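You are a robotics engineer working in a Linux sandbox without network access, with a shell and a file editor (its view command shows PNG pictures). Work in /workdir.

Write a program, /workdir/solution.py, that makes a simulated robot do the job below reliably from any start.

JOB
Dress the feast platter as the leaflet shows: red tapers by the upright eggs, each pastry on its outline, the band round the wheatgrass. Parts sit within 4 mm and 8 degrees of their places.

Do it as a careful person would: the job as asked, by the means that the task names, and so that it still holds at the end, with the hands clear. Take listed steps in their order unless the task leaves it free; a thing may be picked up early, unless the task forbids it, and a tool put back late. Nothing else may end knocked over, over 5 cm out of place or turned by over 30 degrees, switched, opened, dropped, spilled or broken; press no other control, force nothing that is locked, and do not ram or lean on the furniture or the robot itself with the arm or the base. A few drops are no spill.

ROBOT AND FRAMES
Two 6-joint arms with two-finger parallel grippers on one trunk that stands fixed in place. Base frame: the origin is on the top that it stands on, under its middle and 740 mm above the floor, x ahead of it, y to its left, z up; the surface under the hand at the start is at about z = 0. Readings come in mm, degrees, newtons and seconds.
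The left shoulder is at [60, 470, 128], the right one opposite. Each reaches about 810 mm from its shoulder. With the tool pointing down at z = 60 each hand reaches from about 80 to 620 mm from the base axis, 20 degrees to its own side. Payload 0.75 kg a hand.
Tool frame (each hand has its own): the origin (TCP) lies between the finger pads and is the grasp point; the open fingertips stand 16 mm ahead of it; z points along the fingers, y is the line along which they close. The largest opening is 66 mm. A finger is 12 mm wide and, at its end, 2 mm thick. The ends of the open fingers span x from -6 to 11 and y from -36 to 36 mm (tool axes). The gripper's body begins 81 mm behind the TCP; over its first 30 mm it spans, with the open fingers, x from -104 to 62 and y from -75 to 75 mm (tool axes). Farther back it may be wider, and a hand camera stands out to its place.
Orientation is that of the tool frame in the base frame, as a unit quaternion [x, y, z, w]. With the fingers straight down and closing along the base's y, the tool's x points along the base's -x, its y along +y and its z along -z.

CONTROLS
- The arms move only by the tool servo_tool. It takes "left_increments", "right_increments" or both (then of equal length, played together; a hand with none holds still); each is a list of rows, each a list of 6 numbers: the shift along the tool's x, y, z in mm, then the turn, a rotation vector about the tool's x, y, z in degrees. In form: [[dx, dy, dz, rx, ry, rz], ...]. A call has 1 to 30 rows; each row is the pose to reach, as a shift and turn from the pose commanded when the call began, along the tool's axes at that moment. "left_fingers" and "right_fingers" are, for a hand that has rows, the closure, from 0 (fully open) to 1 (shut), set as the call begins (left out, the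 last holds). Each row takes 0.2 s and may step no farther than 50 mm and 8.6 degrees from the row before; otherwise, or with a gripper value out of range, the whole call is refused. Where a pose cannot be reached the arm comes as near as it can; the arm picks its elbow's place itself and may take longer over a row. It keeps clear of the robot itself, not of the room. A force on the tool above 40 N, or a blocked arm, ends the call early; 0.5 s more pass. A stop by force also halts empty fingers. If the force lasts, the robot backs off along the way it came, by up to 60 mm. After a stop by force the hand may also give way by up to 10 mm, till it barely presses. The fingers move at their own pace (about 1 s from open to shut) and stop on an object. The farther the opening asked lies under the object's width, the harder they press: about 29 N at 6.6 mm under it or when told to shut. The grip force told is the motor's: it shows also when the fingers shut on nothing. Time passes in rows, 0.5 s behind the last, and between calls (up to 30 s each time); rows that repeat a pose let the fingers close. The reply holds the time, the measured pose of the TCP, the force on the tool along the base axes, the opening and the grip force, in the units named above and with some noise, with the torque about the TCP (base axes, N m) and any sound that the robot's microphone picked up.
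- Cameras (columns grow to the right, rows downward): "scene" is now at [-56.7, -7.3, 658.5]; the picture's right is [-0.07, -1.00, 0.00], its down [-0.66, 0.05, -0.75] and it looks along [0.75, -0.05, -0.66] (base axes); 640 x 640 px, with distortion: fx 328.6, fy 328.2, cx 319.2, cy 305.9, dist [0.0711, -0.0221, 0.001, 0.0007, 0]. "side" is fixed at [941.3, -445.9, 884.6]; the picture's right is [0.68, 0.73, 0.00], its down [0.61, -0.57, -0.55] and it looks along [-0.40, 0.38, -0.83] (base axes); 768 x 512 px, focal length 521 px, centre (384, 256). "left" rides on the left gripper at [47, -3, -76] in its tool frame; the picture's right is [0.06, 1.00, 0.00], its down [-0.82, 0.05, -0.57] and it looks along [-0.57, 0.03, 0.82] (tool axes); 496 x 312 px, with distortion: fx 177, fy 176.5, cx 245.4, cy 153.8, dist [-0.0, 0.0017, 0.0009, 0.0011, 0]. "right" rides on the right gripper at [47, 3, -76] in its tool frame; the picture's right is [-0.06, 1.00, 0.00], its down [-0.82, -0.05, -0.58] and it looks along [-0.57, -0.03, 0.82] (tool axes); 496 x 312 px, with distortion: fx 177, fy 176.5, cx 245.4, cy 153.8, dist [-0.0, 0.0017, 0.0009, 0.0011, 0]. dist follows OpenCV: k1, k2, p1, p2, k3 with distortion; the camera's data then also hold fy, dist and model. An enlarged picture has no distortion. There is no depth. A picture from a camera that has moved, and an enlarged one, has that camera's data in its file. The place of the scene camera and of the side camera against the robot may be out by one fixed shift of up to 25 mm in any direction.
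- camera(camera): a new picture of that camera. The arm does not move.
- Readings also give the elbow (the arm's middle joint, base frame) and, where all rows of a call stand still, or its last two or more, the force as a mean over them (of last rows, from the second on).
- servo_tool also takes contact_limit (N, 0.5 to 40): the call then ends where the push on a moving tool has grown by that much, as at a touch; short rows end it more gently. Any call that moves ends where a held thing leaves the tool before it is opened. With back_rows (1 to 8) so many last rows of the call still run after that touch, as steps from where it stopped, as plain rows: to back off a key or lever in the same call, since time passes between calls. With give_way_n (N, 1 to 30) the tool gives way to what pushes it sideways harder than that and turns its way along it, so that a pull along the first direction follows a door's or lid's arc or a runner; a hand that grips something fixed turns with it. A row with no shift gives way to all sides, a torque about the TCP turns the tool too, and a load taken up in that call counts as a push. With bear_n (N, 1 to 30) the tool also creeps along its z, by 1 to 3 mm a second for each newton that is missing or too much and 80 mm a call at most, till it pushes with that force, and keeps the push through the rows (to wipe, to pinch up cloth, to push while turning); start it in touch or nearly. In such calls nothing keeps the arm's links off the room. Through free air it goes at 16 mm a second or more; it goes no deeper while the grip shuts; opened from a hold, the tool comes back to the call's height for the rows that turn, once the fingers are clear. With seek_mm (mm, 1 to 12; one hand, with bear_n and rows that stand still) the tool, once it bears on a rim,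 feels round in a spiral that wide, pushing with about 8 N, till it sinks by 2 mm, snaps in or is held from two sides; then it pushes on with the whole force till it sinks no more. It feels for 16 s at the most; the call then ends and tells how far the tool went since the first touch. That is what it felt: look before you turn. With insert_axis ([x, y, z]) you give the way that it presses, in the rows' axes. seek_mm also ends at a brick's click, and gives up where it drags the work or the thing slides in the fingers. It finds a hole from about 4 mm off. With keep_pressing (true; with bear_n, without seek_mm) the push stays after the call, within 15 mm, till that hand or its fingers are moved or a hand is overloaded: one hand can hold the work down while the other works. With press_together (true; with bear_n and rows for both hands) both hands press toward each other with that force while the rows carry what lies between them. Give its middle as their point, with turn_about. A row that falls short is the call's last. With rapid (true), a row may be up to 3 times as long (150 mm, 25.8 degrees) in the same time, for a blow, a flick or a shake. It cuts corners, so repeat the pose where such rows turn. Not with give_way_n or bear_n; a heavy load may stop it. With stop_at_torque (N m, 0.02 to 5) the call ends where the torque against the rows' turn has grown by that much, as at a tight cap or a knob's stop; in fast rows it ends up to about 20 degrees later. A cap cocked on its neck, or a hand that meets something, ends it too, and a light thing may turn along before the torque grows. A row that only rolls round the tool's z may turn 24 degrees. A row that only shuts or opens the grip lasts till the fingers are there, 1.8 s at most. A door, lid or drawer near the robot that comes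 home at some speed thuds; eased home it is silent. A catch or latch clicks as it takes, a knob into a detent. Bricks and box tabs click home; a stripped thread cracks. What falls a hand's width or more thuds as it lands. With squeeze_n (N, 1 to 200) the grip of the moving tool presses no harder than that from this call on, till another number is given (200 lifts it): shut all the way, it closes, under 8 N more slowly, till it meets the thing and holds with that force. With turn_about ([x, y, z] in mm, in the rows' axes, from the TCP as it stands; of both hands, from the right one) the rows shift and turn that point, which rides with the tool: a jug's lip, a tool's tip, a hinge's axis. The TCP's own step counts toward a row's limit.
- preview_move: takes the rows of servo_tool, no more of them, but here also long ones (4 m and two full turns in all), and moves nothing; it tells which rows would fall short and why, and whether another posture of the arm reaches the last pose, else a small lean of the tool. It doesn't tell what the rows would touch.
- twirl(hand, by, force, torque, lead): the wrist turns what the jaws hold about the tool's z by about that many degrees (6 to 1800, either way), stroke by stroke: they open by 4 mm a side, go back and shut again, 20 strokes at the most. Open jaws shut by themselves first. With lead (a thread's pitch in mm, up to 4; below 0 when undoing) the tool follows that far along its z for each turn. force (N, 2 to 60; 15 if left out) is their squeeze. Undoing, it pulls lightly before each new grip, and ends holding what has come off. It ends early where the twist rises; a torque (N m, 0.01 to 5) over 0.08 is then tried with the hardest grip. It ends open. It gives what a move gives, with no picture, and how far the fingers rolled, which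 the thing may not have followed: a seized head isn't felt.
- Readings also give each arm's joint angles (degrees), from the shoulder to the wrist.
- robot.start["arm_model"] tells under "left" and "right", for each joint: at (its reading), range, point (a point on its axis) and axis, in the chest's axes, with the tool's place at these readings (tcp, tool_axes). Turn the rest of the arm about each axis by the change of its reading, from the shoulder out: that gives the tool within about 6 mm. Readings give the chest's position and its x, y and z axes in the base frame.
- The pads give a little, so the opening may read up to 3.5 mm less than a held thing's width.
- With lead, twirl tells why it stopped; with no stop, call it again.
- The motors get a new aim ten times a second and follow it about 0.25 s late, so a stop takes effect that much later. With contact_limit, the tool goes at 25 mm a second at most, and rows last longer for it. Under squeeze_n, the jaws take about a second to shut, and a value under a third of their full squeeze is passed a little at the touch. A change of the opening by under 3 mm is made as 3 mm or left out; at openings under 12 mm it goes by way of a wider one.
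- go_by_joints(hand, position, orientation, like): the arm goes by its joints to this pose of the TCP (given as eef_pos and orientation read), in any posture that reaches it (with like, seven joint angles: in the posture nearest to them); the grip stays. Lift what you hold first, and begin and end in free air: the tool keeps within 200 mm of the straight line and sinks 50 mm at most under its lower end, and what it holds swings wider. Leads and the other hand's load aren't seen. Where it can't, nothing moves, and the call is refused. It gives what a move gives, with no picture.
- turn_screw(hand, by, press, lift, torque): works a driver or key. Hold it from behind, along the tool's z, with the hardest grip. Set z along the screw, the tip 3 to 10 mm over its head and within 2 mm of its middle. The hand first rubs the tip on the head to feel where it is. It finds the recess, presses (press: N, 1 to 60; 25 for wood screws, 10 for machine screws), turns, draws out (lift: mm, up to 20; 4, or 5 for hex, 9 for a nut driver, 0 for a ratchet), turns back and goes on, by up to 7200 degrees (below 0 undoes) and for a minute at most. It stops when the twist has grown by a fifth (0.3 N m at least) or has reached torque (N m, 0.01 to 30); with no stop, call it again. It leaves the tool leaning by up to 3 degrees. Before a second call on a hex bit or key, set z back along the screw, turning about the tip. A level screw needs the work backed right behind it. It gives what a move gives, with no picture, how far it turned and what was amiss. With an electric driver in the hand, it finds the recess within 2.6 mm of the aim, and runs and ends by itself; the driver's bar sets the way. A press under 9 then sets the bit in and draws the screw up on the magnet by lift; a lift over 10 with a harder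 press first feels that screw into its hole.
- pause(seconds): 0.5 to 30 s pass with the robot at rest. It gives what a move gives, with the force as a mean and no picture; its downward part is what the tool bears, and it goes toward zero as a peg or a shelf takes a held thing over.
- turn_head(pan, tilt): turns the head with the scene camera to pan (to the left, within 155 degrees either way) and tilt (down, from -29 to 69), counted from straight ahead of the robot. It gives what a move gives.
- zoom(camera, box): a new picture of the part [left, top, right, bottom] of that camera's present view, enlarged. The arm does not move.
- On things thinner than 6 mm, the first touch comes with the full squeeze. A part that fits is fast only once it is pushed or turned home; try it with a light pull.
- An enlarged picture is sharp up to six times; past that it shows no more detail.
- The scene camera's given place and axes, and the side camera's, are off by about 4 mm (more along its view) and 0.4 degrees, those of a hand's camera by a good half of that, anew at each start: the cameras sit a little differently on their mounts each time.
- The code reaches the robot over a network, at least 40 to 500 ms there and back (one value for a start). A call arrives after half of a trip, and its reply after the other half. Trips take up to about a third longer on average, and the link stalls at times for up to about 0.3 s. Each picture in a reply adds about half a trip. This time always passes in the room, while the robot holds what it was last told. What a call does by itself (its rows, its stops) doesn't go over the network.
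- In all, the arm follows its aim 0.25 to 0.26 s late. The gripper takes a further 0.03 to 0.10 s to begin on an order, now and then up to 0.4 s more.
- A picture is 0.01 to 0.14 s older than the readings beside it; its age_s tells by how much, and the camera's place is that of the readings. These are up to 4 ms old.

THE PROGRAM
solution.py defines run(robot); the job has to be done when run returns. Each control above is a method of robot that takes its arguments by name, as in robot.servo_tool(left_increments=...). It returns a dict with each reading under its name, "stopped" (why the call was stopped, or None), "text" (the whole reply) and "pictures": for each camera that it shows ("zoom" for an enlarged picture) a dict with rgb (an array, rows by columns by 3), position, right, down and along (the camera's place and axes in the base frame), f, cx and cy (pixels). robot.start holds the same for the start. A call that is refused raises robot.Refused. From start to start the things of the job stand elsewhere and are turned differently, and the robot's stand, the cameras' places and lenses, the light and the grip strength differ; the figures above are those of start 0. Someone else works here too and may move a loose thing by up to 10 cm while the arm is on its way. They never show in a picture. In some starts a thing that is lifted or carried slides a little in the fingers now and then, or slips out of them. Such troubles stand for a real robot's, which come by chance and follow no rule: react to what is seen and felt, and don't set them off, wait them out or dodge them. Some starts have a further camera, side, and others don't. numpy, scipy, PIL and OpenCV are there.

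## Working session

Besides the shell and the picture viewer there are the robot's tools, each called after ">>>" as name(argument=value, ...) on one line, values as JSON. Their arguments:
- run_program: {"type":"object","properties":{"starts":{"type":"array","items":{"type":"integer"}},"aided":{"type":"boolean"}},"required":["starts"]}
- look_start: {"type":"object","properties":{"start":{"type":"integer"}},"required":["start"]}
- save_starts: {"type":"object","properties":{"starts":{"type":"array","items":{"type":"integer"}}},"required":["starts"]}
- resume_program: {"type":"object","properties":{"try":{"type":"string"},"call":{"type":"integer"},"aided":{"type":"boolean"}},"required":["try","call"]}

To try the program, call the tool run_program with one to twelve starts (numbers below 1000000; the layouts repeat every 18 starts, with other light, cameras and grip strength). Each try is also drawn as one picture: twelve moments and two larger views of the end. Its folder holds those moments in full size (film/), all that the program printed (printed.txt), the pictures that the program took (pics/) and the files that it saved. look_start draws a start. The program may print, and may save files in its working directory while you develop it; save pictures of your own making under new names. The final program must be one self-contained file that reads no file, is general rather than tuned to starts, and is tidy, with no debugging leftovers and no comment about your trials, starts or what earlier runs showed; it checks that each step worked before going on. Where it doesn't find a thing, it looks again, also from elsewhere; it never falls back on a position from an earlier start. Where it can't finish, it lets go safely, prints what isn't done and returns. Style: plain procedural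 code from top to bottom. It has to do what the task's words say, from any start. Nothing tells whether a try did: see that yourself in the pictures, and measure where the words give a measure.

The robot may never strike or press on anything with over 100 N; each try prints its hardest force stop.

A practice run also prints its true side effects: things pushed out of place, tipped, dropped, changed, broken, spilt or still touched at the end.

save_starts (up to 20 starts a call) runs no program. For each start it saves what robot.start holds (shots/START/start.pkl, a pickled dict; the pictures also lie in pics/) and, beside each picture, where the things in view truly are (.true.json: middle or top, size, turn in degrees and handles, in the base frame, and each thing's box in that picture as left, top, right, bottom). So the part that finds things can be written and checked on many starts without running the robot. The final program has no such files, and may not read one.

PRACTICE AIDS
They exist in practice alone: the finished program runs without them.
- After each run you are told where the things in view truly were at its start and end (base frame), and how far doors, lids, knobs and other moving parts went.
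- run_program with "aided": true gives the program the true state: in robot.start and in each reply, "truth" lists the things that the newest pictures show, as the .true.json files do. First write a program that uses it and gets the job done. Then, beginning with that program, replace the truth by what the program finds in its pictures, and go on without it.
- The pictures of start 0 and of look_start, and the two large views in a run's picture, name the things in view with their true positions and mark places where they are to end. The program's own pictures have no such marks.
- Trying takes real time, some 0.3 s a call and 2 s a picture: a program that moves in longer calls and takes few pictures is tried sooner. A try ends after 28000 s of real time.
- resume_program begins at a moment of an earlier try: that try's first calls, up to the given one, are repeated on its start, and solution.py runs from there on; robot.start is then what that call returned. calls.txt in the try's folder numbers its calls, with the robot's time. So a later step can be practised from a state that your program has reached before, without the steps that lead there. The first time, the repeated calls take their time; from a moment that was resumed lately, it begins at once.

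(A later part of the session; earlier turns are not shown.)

```bash
cd /workdir && cat src/p3c_world.py src/p4_move.py
```

```text
# ---------------------------------------------------------------- keeping track of the table

STRIPS = (-570, -430, -290, -150, -10, 110, 230, 360, 480)
# For a thing in a fitting: how high it sits, the height on it at which it is held, and its play there.
SEATS = {("egg", "cup"): (3.3, 25, 4), ("egg", "ring"): (2, 25, 0.6), ("band", "pot"): (36, 0, 2.5),
         ("pot", "collar"): (0, 3, 0.5), ("red taper", "socket"): (0, 7, 0.4), ("yellow taper", "socket"): (0, 7, 0.4)}
LIKENESS = {"pot": 0.27, "red taper": 0.5, "yellow taper": 0.47, "band": 0.36, "egg": 0.5, "pakhlava": 0.45,
            "shekerbura": 0.42, "platter": 0.4}


def ground(points, margin=0.0):
    """Height of the table, board or platter under the points."""
    height = np.where(norm(points[..., :2] - WORLD["platter"][:2, 3], axis=-1) < 163 + margin, FLOOR, 0.0)
    for board in WORLD["boards"]:
        inside = np.all(np.abs((points - board[:3, 3]) @ board[:3, :2]) < BOARD_HALF + margin, -1)
        height = np.where(inside, BOARD_TOP, height)
    return height


def on_platter(pose, platter=None):
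    return norm(pose[:2, 3] - (WORLD["platter"] if platter is None else platter)[:2, 3]) < 160


def scenery(*but):
    """All that stands on the table, but for the given things and those in a hand."""
    platter = WORLD["platter"]
    fittings = ([dict(kind="platter", pose=platter), dict(kind="collar", pose=platter)]
                + [dict(kind="ring", pose=platter @ turn("z", a) @ shift(122)) for a in (60, 180, 300)]
                + [dict(kind="socket", pose=platter @ turn("z", a) @ shift(65)) for a in range(0, 360, 60)])
    but += tuple(ARM[hand]["held"] for hand in HANDS)
    return [thing for thing in WORLD["fixed"] + fittings + WORLD["things"] if not any(thing is one for one in but)]


def placed_balls(kind, pose):
    return np.c_[apply(pose, KINDS[kind]["balls"][:, :3]), KINDS[kind]["balls"][:, 3]]


def obstacles(*but):
    return np.vstack([placed_balls(thing["kind"], thing["pose"]) for thing in scenery(*but)])


def seat(kind, pose):
    """Where the thing sits in a fitting: its point that is held there, where that belongs, and the play."""
    for other in scenery() if kind == "egg" or pose[2, 2] > 0.9 else ():
        if (kind, other["kind"]) in SEATS:
            height, held_at, play = SEATS[kind, other["kind"]]
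            place = apply(other["pose"], [0, 0, height + held_at])
            if norm((apply(pose, [0, 0, held_at]) - place)[:2]) < (13 if kind in ("egg", "band") else 8):
                return [0, 0, held_at], place, play
    return None


def downhill(kind, pose):
    """The way that the ground falls away under a pastry, or nothing where it is flat."""
    ring = circle(38, 0, 36)
    heights = ground(ring + pose[:3, 3])
    return heading(-heights @ ring) if kind in PASTRIES and np.ptp(heights) > 5 else None


def resting(kind, pose):
    if downhill(kind, pose) is not None:
        return pose
    fitting = seat(kind, pose)
    return shift(z=fitting[1][2] - apply(pose, fitting[0])[2] if fitting else -height_over_ground(kind, pose)) @ pose


def slid(view, kind, pose, rise):
    """The pose that lies so much higher and looks the same from this camera."""
    ray = middle_of(kind, pose) - view["pose"][:3, 3]
    return frame(ray * rise / min(ray[2], -1)) @ pose


def set_down(view, kind, pose):
    for _ in range(2):
        pose = slid(view, kind, pose, resting(kind, pose)[2, 3] - pose[2, 3])
    return resting(kind, pose)


def flat_sight(view, kind, guesses, span, others=(), parts=None):
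    return sight(view, kind, guesses, span, lambda pose: belief(kind, pose, [9, 9, 0.01, 0.01, 0.01, 4]), others, parts)


def find_furniture(robot):
    """Find the leaflet's stand and both boards, and with them the holders, cups and tea things."""
    found = []
    for kind, x, y, yaws in (("leaflet", 290, 0, range(-30, 31, 2)), ("board", 490, 290, range(-10, 11)),
                             ("board", 490, -350, range(-10, 11))):
        for span in (110, 220):
            view = look(robot, "scene", around((x - 100 * (kind == "leaflet"), y), 150 + span))
            seen = flat_sight(view, kind, [shift(x, y) @ turn("z", yaw) for yaw in yaws], span, found[:1])
            if seen["agreement"] > 0.25:
                break
        else:
            raise Trouble(f"the {kind} was not found")
        found.append(seen)
    leaflet, left, right = (seen["pose"] for seen in found)
    WORLD["boards"] = [left, right]
    WORLD["fixed"] = ([dict(kind="leaflet", pose=leaflet), dict(kind="tea things", pose=left)]
                      + [dict(kind="cup", pose=right @ shift(100, y, BOARD_TOP)) for y in (-78, 0, 78)]
                      + [dict(kind="holder", pose=right @ shift(x, y - 1, BOARD_TOP))
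                         for x in (-114, -61) for y in (-75, 0, 75)])


def leanings(view, kind, pose):
    """The pose, or for a pastry by a board's edge the ways that it may lie on, against or beside the board."""
    way, found = downhill(kind, pose), []
    level = frame(pose[:3, 3]) @ turn("z", heading(pose[:3, 0]))
    for tilt, lowest in () if way is None else ((0, BOARD_TOP), (0, 0), (9, 0), (18, 0), (27, 0)):
        lean = spun(kind, level, [tilt], turn("z", way)[:3, :3], "y")[0]
        lean = slid(view, kind, lean, lowest - apply(lean, KINDS[kind]["body"])[:, 2].min())
        if (ground(lean[:3, 3], 3 if lowest else -5) > FLOOR) == (lowest > 0):
            found.append(lean)
    return found or [pose]


def resting_belief(kind, pose):
    """What is expected of a thing that rests somewhere about this pose."""
    if downhill(kind, pose) is not None:
        return belief(kind, pose, [8, 8, 1.5, 4, 4, 15])
    if seat(kind, pose):
        (point, place, play), rough = seat(kind, pose), belief(kind, pose, [8, 8, 8, 4, 4, 15])
        return lambda trial: np.r_[rough(trial), (apply(trial, point) - place) / [play, play, 0.7]]
    tilt = 1.0 if pose[2, 2] > 0.999 and not on_platter(pose) else 4.0
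    return belief(kind, pose, [8, 8, 8, tilt, tilt, 15], resting=True)


def resting_sight(view, kind, guesses, span, others):
    return sight(view, kind, [set_down(view, kind, guess) for guess in guesses], span,
                 lambda pose: resting_belief(kind, set_down(view, kind, pose)), others)


def convincing(seen, share=1.0, visible=0.25):
    return seen["agreement"] > share * LIKENESS[seen["kind"]] and seen["visible"] > visible


def spun(kind, pose, angles, axes=np.eye(3), axis="z"):
    """The pose turned about its middle by each of the angles."""
    pivot = frame(middle_of(kind, pose), axes)
    return [pivot @ turn(axis, angle) @ inv(pivot) @ pose for angle in angles]


def attitudes(kind, fallen):
    """The ways a thing may rest."""
    if kind in PASTRIES:
        return [turn("z", yaw) for yaw in range(0, 180 if kind == "pakhlava" else 360, 15)]
    lying = [turn("z", yaw) @ turn("y", {"egg": 101, "pot": 97}.get(kind, 90))
             for yaw in range(0, 360, 10 if "taper" in kind else 20)]
    return [np.eye(4)] + lying * (fallen or kind == "egg")


def missing(kind):
    return KINDS[kind]["count"] - sum(thing["kind"] == kind for thing in WORLD["things"])


def overlaps(kind, pose, allowed):
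    """Whether a thing at this pose would lie inside one that is known."""
    mine = placed_balls(kind, pose)
    for other in WORLD["things"]:
        if norm(other["pose"][:3, 3] - pose[:3, 3]) < 130 and {kind, other["kind"]} != {"pot", "band"}:
            theirs = placed_balls(other["kind"], other["pose"])
            if np.min(norm(mine[:, None, :3] - theirs[:, :3], axis=-1) - mine[:, 3:] - theirs[:, 3]) < -allowed:
                return True
    return False


def framed(view, kind, pose):
    return not hidden(view, apply(pose, KINDS[kind]["body"]), []).any()


def search(view, kind, centres, fallen):
    """Add the things of this kind that show near the centres and are not known yet."""
    tint = KINDS[kind]["parts"][0]["tint"]
    level = [shift(z=7 - apply(pose, KINDS[kind]["body"])[:, 2].min()) @ pose for pose in attitudes(kind, fallen)]
    poses = [frame([*centre, 0] - middle_of(kind, pose) * [1, 1, 0]) @ pose for centre in centres for pose in level]
    rough = candidates(view, [piece for piece in KINDS[kind]["parts"] if piece["normals"] is None], poses, 65, 1.5,
                       [thing for thing in WORLD["things"] if KINDS[thing["kind"]]["parts"][0]["tint"] is tint])
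    rough = [pose for pose in rough[:400] if framed(view, kind, pose)]
    failures = 0
    while rough and missing(kind) and failures < 4:
        alike = [norm(middle_of(kind, pose) - middle_of(kind, rough[0])) < 14 for pose in rough]
        here, rough = list(itertools.compress(rough, alike)), [pose for pose, same in zip(rough, alike) if not same]
        if kind in PASTRIES:
            tries = [(spun(kind, here[0], range(0, 180 if kind == "pakhlava" else 360, 6)), 13)]
        else:
            tries = [(spun(kind, pose, (0, -7, 7)), 5) for upright in (True, False)
                     for pose in [pose for pose in here if (pose[2, 2] > 0.7) == upright][:2]]
        if overlaps(kind, here[0], 8):
            continue
        seen = max((resting_sight(view, kind, [lean for guess in guesses for lean in leanings(view, kind, guess)],
                                  span, scenery()) for guesses, span in tries),
                   key=lambda seen: seen["agreement"] + 0.12 * seen["pose"][2, 2])
        if convincing(seen) and not overlaps(kind, seen["pose"], 5.5):
            WORLD["things"].append(seen)
        else:
            failures += 1


def forget(thing):
    WORLD["things"] = [other for other in WORLD["things"] if other is not thing]


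def recheck(view):
    """Confirm, follow or forget each known thing that the picture should show."""
    for thing in [thing for thing in scenery() if thing["kind"] in LOOSE and framed(view, thing["kind"], thing["pose"])]:
        kind, pose, others = thing["kind"], thing["pose"], scenery(thing)
        edges = all_edges(view, pose, KINDS[kind]["parts"], 1.2, blockers(view, kind, pose, others))
        if edges["clear"].mean() < 0.3:
            continue
        borne, thing["view"] = agreement(edges, pose), view
        if borne < 1.3 * LIKENESS[kind]:
            seen = resting_sight(view, kind, spun(kind, pose, (0, -6, 6)), 8, others)
            if convincing(seen, 0.9) and seen["agreement"] > borne + 0.12:
                thing.update(seen)
            elif borne < 0.55 * LIKENESS[kind] and edges["clear"].mean() > 0.45:
                forget(thing)


def move_platter(pose):
    for thing in scenery():
        if thing["kind"] in LOOSE and on_platter(thing["pose"]):
            thing["pose"] = pose @ inv(WORLD["platter"]) @ thing["pose"]
    WORLD["platter"] = pose


def find_platter(robot, wide=True):
    """Follow the platter, with what lies on it; returns the picture, or nothing where it is not found nearby."""
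    for span, yaws in ((10, (0, -3, 3)), (140, range(-56, 57, 4)))[:1 + wide]:
        for _ in range(2):
            before = WORLD["platter"]
            view = look(robot, "scene", around(before[:3, 3], 165 + span, 0, 60))
            others = [thing for thing in scenery() if thing["kind"] != "platter"]
            seen = flat_sight(view, "platter", spun("platter", before, yaws), span, others)
            if seen["agreement"] < LIKENESS["platter"] * (0.6 if span > 10 else 1):
                break
            move_platter(shift(*seen["pose"][:2, 3], FLOOR) @ turn("z", heading(seen["pose"][:3, 0])))
            if span == 10:
                return view
            span, yaws = 10, (0, -3, 3)
    if wide:
        raise Trouble("the platter was not found")
    return None


def survey(robot, everywhere=False):
    """Check the platter and the side of the table that is worked from next; look all over for whatever is missing."""
    views = {}

    def strip(y):
        if y not in views:
            views[y] = look(robot, "scene", box([335, 735], [y - 105, y + 105], [0, 70]))
            recheck(views[y])
        return views[y]

    recheck(find_platter(robot))
    for thing in WORLD["things"]:
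        if not on_platter(thing["pose"]) and (everywhere or thing["kind"] in next_step()):
            strip(min(STRIPS, key=lambda y: abs(y - thing["pose"][1, 3]) - 60 * (y in views)))
    for fallen, kind in itertools.product((False, True), LOOSE):
        home = 300 if KINDS[kind]["hand"] == "left" else -350
        for y in sorted(STRIPS, key=lambda y: abs(y - home)):
            if missing(kind) and abs(y - home) < 500 and not (fallen and kind in ("egg", *PASTRIES)):
                search(strip(y), kind, [(x, y + side) for x in (385, 495, 605, 705) for side in (-40, 40)], fallen)


def inspect(robot, hand, thing):
    """Refine a resting thing's pose with the hand's camera; returns whether it is still there."""
    kind, pose, others = thing["kind"], thing["pose"], scenery(thing)
    view = look(robot, hand, around(middle_of(kind, pose), KINDS[kind]["radius"] + 8, 0, 2 * middle_of(kind, pose)[2]))
    families = [spun(kind, lean, (0, -6, 6)) for lean in leanings(thing["view"], kind, pose)]
    if kind == "egg":
        ways = [set_down(thing["view"], kind, frame(middle_of(kind, pose) - middle_of(kind, way)) @ way)
                for way in attitudes(kind, True)]
        families += [ways[:1], ways[1:]]
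    best = (-np.inf, None, None)
    for guesses in families:
        close = resting_sight(view, kind, guesses, 9, others)
        far = resting_sight(thing["view"], kind, [close["pose"]], 9, others)
        apart = norm(middle_of(kind, close["pose"]) - middle_of(kind, far["pose"]))
        score = close["agreement"] + far["agreement"] - apart / 12
        if convincing(close, 0.85) and apart < 7 and score > best[0]:
            best = (score, close, far)
    if best[1] is not None:
        thing["pose"] = merged(kind, [seen for seen in best[1:] if convincing(seen, 0.85)],
                               resting_belief(kind, resting(kind, best[1]["pose"])), hand)
    return best[1] is not None


def merged(kind, sightings, surprise, trusted):
    """One pose from the sightings of a hand's camera and of the scene camera, true to the trusted one."""
    slack = [0.25 if seen["view"]["camera"] == trusted else 0.8 for seen in sightings]
    pose = sightings[0]["pose"]
    for reach in (12, 4, 2):
        pose = adjust(kind, pose, [seen["edges"] for seen in sightings], surprise, reach, slack)
    return pose


FIRM, SLACK = [1, 0.7, 1, 1, 1.2, 1.5], [3, 1, 3, 2, 6, 3]


def sight_held(view, kind, poses, span, doubt, grip):
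    return sight(view, kind, poses, span, lambda rough: belief(kind, rough, doubt, grip[:3, :3]), scenery())


def support(sightings):
    """The share of all visible outline that the pictures bear out."""
    return np.average([seen["agreement"] for seen in sightings], weights=[seen["visible"] + 0.01 for seen in sightings])


def has_slid(robot, hand, measure):
    """Look whether the held thing has moved in the fingers and, if asked, measure how it sits there."""
    thing, grip = ARM[hand]["held"], tool(hand)
    kind, pose, pivot = thing["kind"], grip @ thing["in_hand"], grip @ frame(PAD)
    span = middle_of(kind, pose) + (KINDS[kind]["radius"] + 6) * box(*[(-0.8, 0.8)] * 3)
    views = [look(robot, camera, span) for camera in (("scene",) if kind == "pot" else (hand, "scene")[:1 + measure])]
    sightings, slid = [sight_held(view, kind, [pose], 0, FIRM, grip) for view in views], False
    if support(sightings) < 1.3 * LIKENESS[kind] and sightings[0]["visible"] > 0.3:
        guesses = [pivot @ turn("y", angle) @ inv(pivot) @ pose for angle in sorted(range(-42, 43, 6), key=abs)]
        guesses += spun(kind, pose, range(-48, 49, 6), pose[:3, :3]) if kind in PASTRIES else []
        first = max((sight_held(views[0], kind, guesses[:count], reach, SLACK, grip) for count, reach in ((3, 5), (99, 16))),
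                    key=lambda seen: seen["agreement"] * min(seen["visible"], sightings[0]["visible"]))
        again = [first] + [sight_held(view, kind, [first["pose"]], 5, SLACK, grip) for view in views[1:]]
        if convincing(first, 0.85) and support(again) > support(sightings) + (0.12 if measure else 0.28):
            sightings, slid = again, True
    sightings = [seen for seen in sightings if convincing(seen, 0.7, 0.15)]
    if sightings and measure:
        pose = merged(kind, sightings, belief(kind, pose, SLACK if slid else FIRM, grip[:3, :3]), "scene")
    thing["pose"], thing["in_hand"] = pose, inv(grip) @ pose
    return slid


# ---------------------------------------------------------------- keeping clear

def faces(corners):
    return np.unique(ConvexHull(corners).equations.round(3), axis=0)


PAD = np.array([3.0, 0, 12])
FINGER = np.vstack([box(xs, ys, [z]) for z, xs, ys in (
    (16, (-2, 9), (0, 2.5)), (-20, (-15, 17), (3.3, 18.5)), (-50, (-27, 29), (6, 27.5)), (-81, (-24, 24), (6, 29)))])
BODY = [box((-38, 32), (-75, 75), (-104, -80)), box((-114, -38), (-23, 23), (-141, -91)),
        box((32, 62), (-14, 14), (-94, -71)), box((-42, 26), (-30, 30), (-225, -104))]
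FINGER_FACES, BODY_FACES = faces(FINGER), [faces(part) for part in BODY]
FOREARM_FACES = faces(box((-42, 42), (-42, 42), (-35, 335)))
FINGER_EDGES = np.vstack([FINGER[:4] + (FINGER[4:8] - FINGER[:4]) * t for t in np.linspace(0, 1, 7)] + [FINGER[8:]])


def depth(points, planes):
    """Distance from a convex body, below nought inside it."""
    return np.max(points @ planes[:, :3].T + planes[:, 3], -1)


def gripper_bodies(pose, gap):
    return ([FINGER_FACES @ inv(pose @ np.diag([1, side, 1, 1]) @ shift(y=gap / 2)) for side in (1, -1)]
            + [planes @ inv(pose) for planes in BODY_FACES])


def arm_bodies(camera):
    """Faces of the parts of the arms that may be in this camera's way."""
    if camera != "scene":
        return gripper_bodies(tool(camera), ARM[camera]["gap"])[:2]
    bodies = []
    for hand in HANDS:
        elbow = ARM[hand]["base"] @ links(hand, ARM[hand]["q"] + ARM[hand]["offsets"])[2]
        bodies += gripper_bodies(tool(hand), ARM[hand]["gap"]) + [FOREARM_FACES @ inv(elbow)]
    return bodies


def near(balls, points, reach):
    low, high = points.min(0) - reach, points.max(0) + reach
    return balls[np.all((balls[:, :3] + balls[:, 3:] > low) & (balls[:, :3] - balls[:, 3:] < high), 1)]


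def hand_room(pose, opening, balls):
    """Least distance from the gripper to the balls, and its least height above the ground."""
    local = (balls[:, :3] - pose[:3, 3]) @ pose[:3, :3]
    close = (np.abs(local[:, 1]) < 100 + balls[:, 3]) & (np.abs(local[:, 0] + 25) < 115 + balls[:, 3])
    local, radius = local[close], balls[close, 3]
    low = local[:, 2] > -105 - radius
    folded = np.c_[local[low, 0], np.abs(local[low, 1]) - opening / 2, local[low, 2]]
    room = np.min(depth(folded, FINGER_FACES) - radius[low], initial=25)
    high = local[:, 2] < -45 + radius
    for planes in BODY_FACES:
        room = np.min(depth(local[high], planes) - radius[high] - 2, initial=room)
    edge = FINGER_EDGES + [0, opening / 2, 0]
    points = apply(pose, np.vstack([edge, edge * [1, -1, 1], *BODY]))
    return room, np.min(points[:, 2] - ground(points, 3))


def arm_room(hand, q, balls):
    """Least distance from the upper arm, elbow and forearm to the balls."""
    parts = [ARM[hand]["base"] @ part for part in links(hand, q + ARM[hand]["offsets"])]
    spine = np.vstack([apply(parts[1], [[0, 0, z] for z in (180, 240, 300)]),
                       apply(parts[2], [[0, 0, z] for z in range(0, 301, 30)])])
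    balls = near(balls, spine, 70)
    return np.min(norm(spine[:, None] - balls[:, :3], axis=-1) - balls[:, 3] - 45, initial=25)


def load_room(pose, load, balls):
    """Least distance from a carried thing, given as balls in the tool frame, to the balls and the ground."""
    centres = apply(pose, load[:, :3])
    balls = near(balls, centres, 25 + load[:, 3].max())
    gaps = norm(centres[:, None] - balls[:, :3], axis=-1) - balls[:, 3] - load[:, 3:]
    return min(np.min(gaps, initial=25), np.min(centres[:, 2] - load[:, 3] - ground(centres, 8)))


def room_at(hand, q, opening, balls, load=None):
    pose = tool_at(hand, q)
    room = min(*hand_room(pose, opening, balls), arm_room(hand, q, balls) + 6)
    return room if load is None else min(room, load_room(pose, load, balls))


def within_reach(hand, pose):
    """The pose, drawn towards the shoulder as far as needed to keep the elbow bent."""
    for _ in range(60):
        q = joints_for(hand, pose)
        if min(q[2], q[2] + ARM[hand]["offsets"][2]) > JOINT_LOW[2] - 2:
            break
        wrist = pose[:3, 3] - HAND_LENGTH * pose[:3, 2] - SHOULDER[hand]
        pose = frame(-2 * unit(wrist * [1, 1, 0])) @ pose
    return pose


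def lifted(hand, pose, height):
    return within_reach(hand, shift(z=max(0.0, height - pose[2, 3])) @ pose)


def swing(hand, start, end, height, pace):
    """Postures of an eased move by the joints, the tool kept at or above the height."""
    a, b = joints_for(hand, start), joints_for(hand, end)
    steps = tool_at(hand, a + (b - a) * np.linspace(0, 1, 9)[:, None])
    steps = np.array([to_row(inv(p) @ q) for p, q in zip(steps, steps[1:])])
    count = 1 + int(11 * max(norm(steps[:, :3], axis=1).max() / pace, norm(steps[:, 3:], axis=1).max() / 7.5))
    shares = np.arange(1, count + 1) / count
    path = []
    for share in shares - 0.06 * np.sin(2 * np.pi * shares):
        plain = a + (b - a) * share
        raised = joints_for(hand, lifted(hand, tool_at(hand, plain), height))
        path.append(allowed(raised if np.abs(raised - plain).max() < 40 else plain))
    return path


def route(hand, goal, opening, balls, load):
    """Up, across and down to the goal, no higher than needed; nothing where no way is clear."""
    start, pace = tool(hand), 40 if load is None else 30
    ends = min(room_at(hand, q, opening, balls, load) for q in (ARM[hand]["q"], joints_for(hand, goal)))
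    heights = np.arange(min(start[2, 3], goal[2, 3]), 330, 12)
    for height, needed in sorted(itertools.product(heights, (12, 6)), key=lambda way: way[0] - 10 * way[1]):
        above, over = lifted(hand, start, height), lifted(hand, goal, height)
        rise = line(hand, start, above, 20) if height > start[2, 3] + 1 else []
        across = swing(hand, above, over, height, pace)
        sink = line(hand, over, goal, 15) if height > goal[2, 3] + 1 else []
        finer = [(a + b) / 2 for a, b in zip([ARM[hand]["q"], *rise][-1:] + across, across)] + across
        if (all(room_at(hand, q, opening, balls, load) > needed for q in finer)
                and all(room_at(hand, q, opening, balls, load) > min(ends - 2, 4) for q in rise + sink)):
            return rise + rise[-1:] + across + across[-1:] * bool(sink) + sink
    return None


def travel(robot, hand, goal, opening=None, must=True):
    """Take the hand, with what it holds, to the goal by a clear way."""
    arm = ARM[hand]
    options = {} if opening is None else {hand + "_fingers": closure(opening)}
    for _ in range(3):
        held = arm["held"]
        load = None if held is None else placed_balls(held["kind"], held["in_hand"])
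        path = route(hand, goal, max(arm["gap"], opening or 0), obstacles(), load)
        if path is None:
            break
        stopped = drive(robot, {hand: path}, **options)
        if not stopped:
            return True
        if held is not None and not holding(hand):
            raise Trouble(f"the {held['kind']} slipped out")
        anchor(robot, hand)
    if must:
        raise Trouble(f"the {hand} hand found no clear way")
    return False
```

```bash
cd /workdir && cat src/p5_calib.py src/p6_plan.py
```

```text
# ---------------------------------------------------------------- calibrating the arms

PARK = {hand: pointing_down([260, -520 * SIDE[hand], 260]) for hand in HANDS}
VIEWPOINTS = np.array([[-14, 28, 48, -29, 95, -64], [-7, -4, 110, 9, 34, -118], [-8, 22, 84, -39, 30, -70],
                       [-18, 39, 51, 38, 101, -30], [-35, 2, 114, 60, 53, -11], [-6, 22, 72, 10, 98, 16],
                       [-2, 22, 85, 46, 33, 74], [-13, 49, 36, 48, 80, 134], [-43, 11, 89, 41, 72, 156]], float)
ARM_DOUBT = np.r_[[3] * 6, 15, 15, 3, 0.6, 0.6, 0.6, 1.5, 1.5, 5, 0.25, 0.25, 0.25]


def take_stock(robot):
    for store in (ARM, LENS, WORLD):
        store.clear()
    for camera in ("scene",) + HANDS:
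        LENS[camera] = dict(robot.start["pictures"][camera], gain=np.ones(3, np.float32))
    WORLD.update(scene=given_pose(LENS["scene"]), platter=shift(510, 0, FLOOR), things=[], boards=[], fixed=[],
                 failures=[], doubt=0)
    for hand in HANDS:
        ARM[hand] = dict(sent=reading_pose(robot.start, hand), held=None, lag=np.c_[np.zeros(6), -SAG, FRICTION],
                         lag_spread=np.tile(np.diag([0.1, 0.2, 0.1]) ** 2, (6, 1, 1)),
                         given_mount=inv(reading_pose(robot.start, hand)) @ given_pose(LENS[hand]))
        set_errors(hand, np.zeros(18))
    note(robot.start)


def set_errors(hand, errors):
    ARM[hand].update(offsets=errors[:6], mount=ARM[hand]["given_mount"] @ from_row(errors[12:]),
                     base=frame(SHOULDER[hand]) @ from_row(errors[6:12]) @ frame(-SHOULDER[hand]))


def fit_arm(hand, sightings):
    """Fit joint offsets, base and camera mount to the platter poses seen; returns each sighting's misfit."""
    errors, trust = np.zeros(18), np.ones(len(sightings))

    def misfit(change):
        set_errors(hand, errors + change)
        return np.concatenate([root @ to_row(inv(seen) @ inv(tool_at(hand, q) @ ARM[hand]["mount"]) @ WORLD["platter"])
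                               for q, seen, root in sightings])

    for turn_of_fit in range(7):
        error, slope = jacobian(misfit, 18)
        sizes = norm(error.reshape(-1, 6), axis=1)
        if turn_of_fit > 2:
            trust = 1 / (1 + (sizes / 4) ** 2)
        weight = np.repeat(trust, 6)
        errors = errors - np.linalg.solve(slope.T @ (slope * weight[:, None]) + np.diag(ARM_DOUBT ** -2.0),
                                          slope.T @ (weight * error) + errors / ARM_DOUBT ** 2)
    set_errors(hand, errors)
    return sizes


def sight_platter(robot, hand, first):
    """The platter's pose in the hand camera, or nothing where too little of it shows."""
    platter = WORLD["platter"]
    view = look(robot, hand, around(platter[:3, 3], 220 if first else 175))
    yaw = heading(platter[:3, 0])
    guesses = [platter, search_platter(view, platter[:3, 3], 75, yaw + np.arange(-12, 13, 2))]
    fits = [fit_marks(view, guess, [20, 20, 20, 5, 5, 5], (16, 12, 8, 6, 4, 3, 2)) for guess in guesses]
    seen, information, count = max(fits, key=lambda fit: fit[2])
    if count < 120:
        return []
    if first:
        balance(hand, view, seen)
    spread = 9 * inv(information) + np.diag([0.15] * 3 + [0.04] * 3) ** 2
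    return [(view["q"], inv(view["pose"]) @ seen, np.linalg.cholesky(inv(spread)).T)]


def calibrate(robot, hand):
    """Look at the platter from many postures to learn where this hand truly is."""
    for _ in range(3):
        sightings, before = [], WORLD["platter"]
        facing = SIDE[hand] * heading(before[:3, 3] - SHOULDER[hand])
        for viewpoint in VIEWPOINTS:
            q = viewpoint + [min(facing, 52), 0, 0, 0, 0, 0] - ARM[hand]["offsets"]
            if travel(robot, hand, tool_at(hand, q), must=False):
                sightings += sight_platter(robot, hand, not sightings)
            if sightings:
                sizes = fit_arm(hand, sightings)
        travel(robot, hand, PARK[hand])
        find_platter(robot)
        if sightings and np.sum(sizes < 4) >= 5 and norm(to_row(inv(before) @ WORLD["platter"])) < 1.5:
            return
    raise Trouble(f"the {hand} arm could not be calibrated")


# ---------------------------------------------------------------- choosing grips

def grip(point, yaw=0.0, pitch=0.0, roll=0.0):
    """A tool pose in a thing's own frame, with the pads about the point."""
    return frame(point) @ turn("z", yaw) @ turn("x", roll) @ turn("y", 180 + pitch) @ frame(-PAD)


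def low_grip(x, tips, yaw, pitch, roll=0.0):
    """A grip on a flat thing that keeps the fingertips so high above its base."""
    dip = np.abs([np.cos(np.radians(pitch)), *np.sin(np.radians([pitch, roll]))]) @ [4, 6, 22]
    return grip((x, 0, tips + dip), yaw, pitch, roll)


def pastry_grips(x, yaws, skews):
    """Square grips are best; a skewed or rolled one reaches a pastry that lies awkwardly."""
    return [(low_grip(x, tips, yaw + skew, pitch, roll), (skew / 22) ** 2 + (roll / 9) ** 2 + (tips > 5))
            for tips, yaw, skew, pitch, roll in itertools.product((4.2, 8.5), yaws, skews, range(-56, 57, 8), (0, -10, 10))]


def handling(grips, symmetry, squeeze, heights):
    """Grips with their costs, the turns that leave the thing looking the same, and the squeeze in newtons.

    The heights over its place are those at which it is carried, lined up and let go.
    """
    return dict(grips=np.array([pose for pose, _ in grips]), costs=np.array([cost for _, cost in grips], float),
                spins=turn("z", np.arange(0, 360, symmetry)), squeeze=squeeze, rise=heights[0], stops=heights[1:])


TAPER_HANDLING = handling([(grip((0, 0, z), 0, pitch), z / 60 - 0.7) for z in (42, 56, 70)
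                           for pitch in range(-100, 101, 10)], 15, 9, (58, 22, 4))
HANDLING = {
    "pot": handling([(grip((0, 0, 24), 0, pitch), 0) for pitch in range(-100, 101, 5)], 15, 9, (88, 12, 3.5)),
    "band": handling([(low_grip(0, 3.8, 0, pitch), 0) for pitch in range(-50, 51, 5)], 15, 3, (80, 69, 2.5)),
    "red taper": TAPER_HANDLING,
    "yellow taper": TAPER_HANDLING,
    "egg": handling([(grip((0, 0, 25.5), 0, pitch, roll), abs(roll) / 40) for roll in (0, -25, 25, -50, 50)
                     for pitch in range(-160, 161, 20 if roll else 5)], 15, 7, (45, 16, 3)),
    "pakhlava": handling(pastry_grips(0, (-31, 31), (0, -14, 14, -28, 28)), 180, 3, (35, 9, 1.5)),
    "shekerbura": handling(pastry_grips(2.8, (-90, 90), (0, -15, 15, -30, 30, -45, 45)), 360, 3, (35, 9, 1.5)),
}
EXTRA_MOVE = 3.0


def awkwardness(hand, kind, tools, floor):
    """A cost for each tool pose, from its lean and from how near the joints come to their limits."""
    lean = angle_between(tools[..., :3, 2], [0, 0, -1])
    half = KINDS[kind]["width"] / 2
    corners = np.vstack([box((-2, 9), (-half, half), [16]), *BODY[:3]])
    possible = lean < 63
    possible[possible] = (tools[possible][:, 2, :3] @ corners.T).min(1) + tools[possible][:, 2, 3] > floor - 1
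    margin = np.minimum(*[joint_margin(hand, joints_for(hand, shift(z=z) @ tools[possible]))
                          for z in (0, HANDLING[kind]["rise"])])
    cost = np.full(lean.shape, np.inf)
    cost[possible] = np.where(margin > 0, (lean[possible] / 35) ** 2 + 1.5 * ramp(margin, 10, 0) ** 2, np.inf)
    return cost


def crowding(hand, kind, pose, tool_pose, balls, slack=0.0):
    """A cost for how tight it is round the fingers and how much they hide, and the opening that suits best."""
    own = placed_balls(kind, pose) - [0, 0, 0, slack]
    close = np.vstack([near(balls, apply(tool_pose, [PAD, [0, 0, -140]]), 135), own])
    swept = np.vstack([close - [0, 0, z, 0] for z in (0, 9, 20, 35)])
    cost, best = np.inf, 66.0
    for opening in np.unique(np.minimum(KINDS[kind]["width"] + np.array([8, 13, 19, 30]), 66)):
        room, height = hand_room(tool_pose, opening, swept)
        if room > 0.5 and height > 0.5:
            cost, best = min((cost, best), (5 * ramp(room, 6 + slack, 0.5) ** 2 + 4 * ramp(height, 4, 0.5) ** 2, opening))
    if arm_room(hand, joints_for(hand, tool_pose), balls) < 3:
        return np.inf, best
    covered = behind(WORLD["scene"][:3, 3], own[:, :3], gripper_bodies(tool_pose, KINDS[kind]["width"]))
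    return cost + (3 if kind == "pot" else 0.8) * covered.mean() ** 2, best


def ease(hand, kind, pose, balls):
    """The cost of the best way to hold a thing that is at this pose."""
    way = HANDLING[kind]
    tools = pose @ way["spins"] @ way["grips"][:, None]
    cost = awkwardness(hand, kind, tools, ground(pose[:3, 3], -20)) + way["costs"][:, None]
    best = np.inf
    for k in np.argsort(cost, axis=None)[:60]:
        if cost.flat[k] + 0.3 < best:
            best = min(best, cost.flat[k] + crowding(hand, kind, pose, tools.reshape(-1, 4, 4)[k], balls)[0])
    return best


def free_spots(hand, kind, balls):
    """Resting poses on clear flat ground in easy reach, where a thing can be put down and taken anew."""
    x, y = np.meshgrid(np.arange(390.0, 660, 15), SHOULDER[hand][1] + SIDE[hand] * np.arange(-100.0, 300, 15))
    spots = np.c_[x.ravel(), y.ravel(), np.zeros(x.size)]
    under = ground(spots[:, None] + circle(KINDS[kind]["radius"] + 8, 0, 16))
    spots = spots[(np.ptp(under, axis=1) == 0) & (under[:, 0] != FLOOR)]
    room = np.array([np.min(norm(balls[:, :2] - spot[:2], axis=1) - balls[:, 3]) for spot in spots]) - KINDS[kind]["radius"]
    poses = []
    for distance in (400, 520):
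        merit = np.minimum(room, 45) - 0.2 * np.abs(norm((spots - SHOULDER[hand])[:, :2], axis=1) - distance)
        if room[np.argmax(merit)] > 0:
            poses += [resting(kind, frame(spots[np.argmax(merit)] - middle_of(kind, way) * [1, 1, 0]) @ way)
                      for way in attitudes(kind, kind != "band")]
    return poses


def plan_move(hand, thing, goals):
    """The first move of the easiest way to one of the goals, by way of up to two free spots.

    Gives the tool's pose and opening for taking the thing, unless it is held, and for putting it down.
    """
    kind, held, balls = thing["kind"], ARM[hand]["held"] is thing, obstacles(thing)
    grips, extra = HANDLING[kind]["grips"], HANDLING[kind]["costs"]
    if held:
        grips, extra = np.concatenate([grips, [inv(thing["in_hand"])]]), np.r_[extra, 0]
    poses = [thing["pose"], *goals, *free_spots(hand, kind, balls)]
    holds = HANDLING[kind]["spins"] @ grips[:, None]
    cost = np.array([awkwardness(hand, kind, pose @ holds, ground(pose[:3, 3], -20)) for pose in poses])
    for k in range(1 + held * len(goals)):
        cost[k] += np.abs(joints_for(hand, poses[k] @ holds) - ARM[hand]["q"]).max(-1) / 200
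    cost += np.random.default_rng(len(WORLD["failures"])).random(cost.shape[:2] + (1,)) * WORLD["doubt"]
    openings = {}
    if held:
        cost[0] = np.inf
        cost[0, -1, 0], openings[0, len(grips) - 1, 0] = 0, None
    arrived = np.where([0 < k <= len(goals) for k in range(len(poses))], 0, np.inf)
    least = cost.min(2)
    for _ in range(1500):
        to_go = [arrived]
        for _ in range(2):
            onward = np.min(least + to_go[-1][:, None], 0) + extra
            to_go.append(np.r_[np.inf, np.minimum(arrived, np.min(least + onward, 1) + EXTRA_MOVE)[1:]])
        chain, state = [], 0
        while arrived[state] > 0:
            total = least[state] + extra + least + to_go.pop()[:, None]
            after, g = np.unravel_index(np.argmin(total), total.shape)
            if total[after, g] == np.inf:
                return None
            chain += [(s, g, np.argmin(cost[s, g])) for s in (state, after)]
            state = after
        unchecked = [step for step in chain if step not in openings]
        if not unchecked:
            take, put = (poses[s] @ holds[g, m] for s, g, m in chain[:2])
            return dict(take=take, put=put, goal=poses[chain[1][0]], final=len(chain) == 2,
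                        opening=openings[chain[0]], release=openings[chain[1]],
                        cost=[(round(cost[c], 1), extra[c[1]]) for c in chain])
        for s, g, m in unchecked:
            penalty, openings[s, g, m] = crowding(hand, kind, poses[s], poses[s] @ holds[g, m], balls,
                                                  2.5 * (held and g == len(grips) - 1))
            cost[s, g, m] += penalty
            least[s, g] = cost[s, g].min()
    return None


# ---------------------------------------------------------------- the leaflet's design

STEPS = (("pot",), ("band",), ("red taper", "yellow taper"), ("egg",), ("pakhlava",), ("shekerbura",))
PATIENCE = 8
SLOTS = {kind: [turn("z", angle) @ shift(radius, 0, height) for angle in angles] for kind, radius, height, angles in (
    ("pot", 0, 0, [0]), ("band", 0, SEATS["band", "pot"][0], [0]), ("red taper", 65, 0, range(60, 360, 120)),
    ("yellow taper", 65, 0, range(0, 360, 120)), ("egg", 122, SEATS["egg", "ring"][0], range(60, 360, 120)),
    ("pakhlava", 122, 0, range(30, 360, 60)), ("shekerbura", 122, 0, range(0, 360, 120)))}


def twin(kind, goal, pose):
    """Of the poses that look the same as the goal, the one nearest to the pose."""
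    between = (inv(goal) @ pose)[:2, :2]
    yaw = np.degrees(np.arctan2(between[1, 0] - between[0, 1], between[0, 0] + between[1, 1]))
    return goal @ turn("z", yaw - (wrap(yaw, 360 / len(HANDLING[kind]["spins"])) if kind in PASTRIES else 0))


def misplacement(kind, pose, goal):
    """How many mm and degrees a thing is from the goal."""
    goal = twin(kind, goal, pose)
    return norm(middle_of(kind, pose) - middle_of(kind, goal)), norm(to_row(inv(goal) @ pose)[3:])


def fills(thing, slot):
    distance, angle = misplacement(thing["kind"], thing["pose"], WORLD["platter"] @ slot)
    return distance < (3 if thing["kind"] in PASTRIES else 4) and angle < 6


def in_place(thing):
    return any(fills(thing, slot) for slot in SLOTS[thing["kind"]])


def open_slots(kinds):
    return [(kind, slot) for kind in kinds for slot in SLOTS[kind]
            if not any(thing["kind"] == kind and fills(thing, slot) for thing in WORLD["things"])]


def next_step():
    """The kinds of the first step that is neither done nor given up."""
    return next((kinds for kinds in STEPS if open_slots(kinds) and WORLD["failures"].count(kinds) < PATIENCE), ())
```

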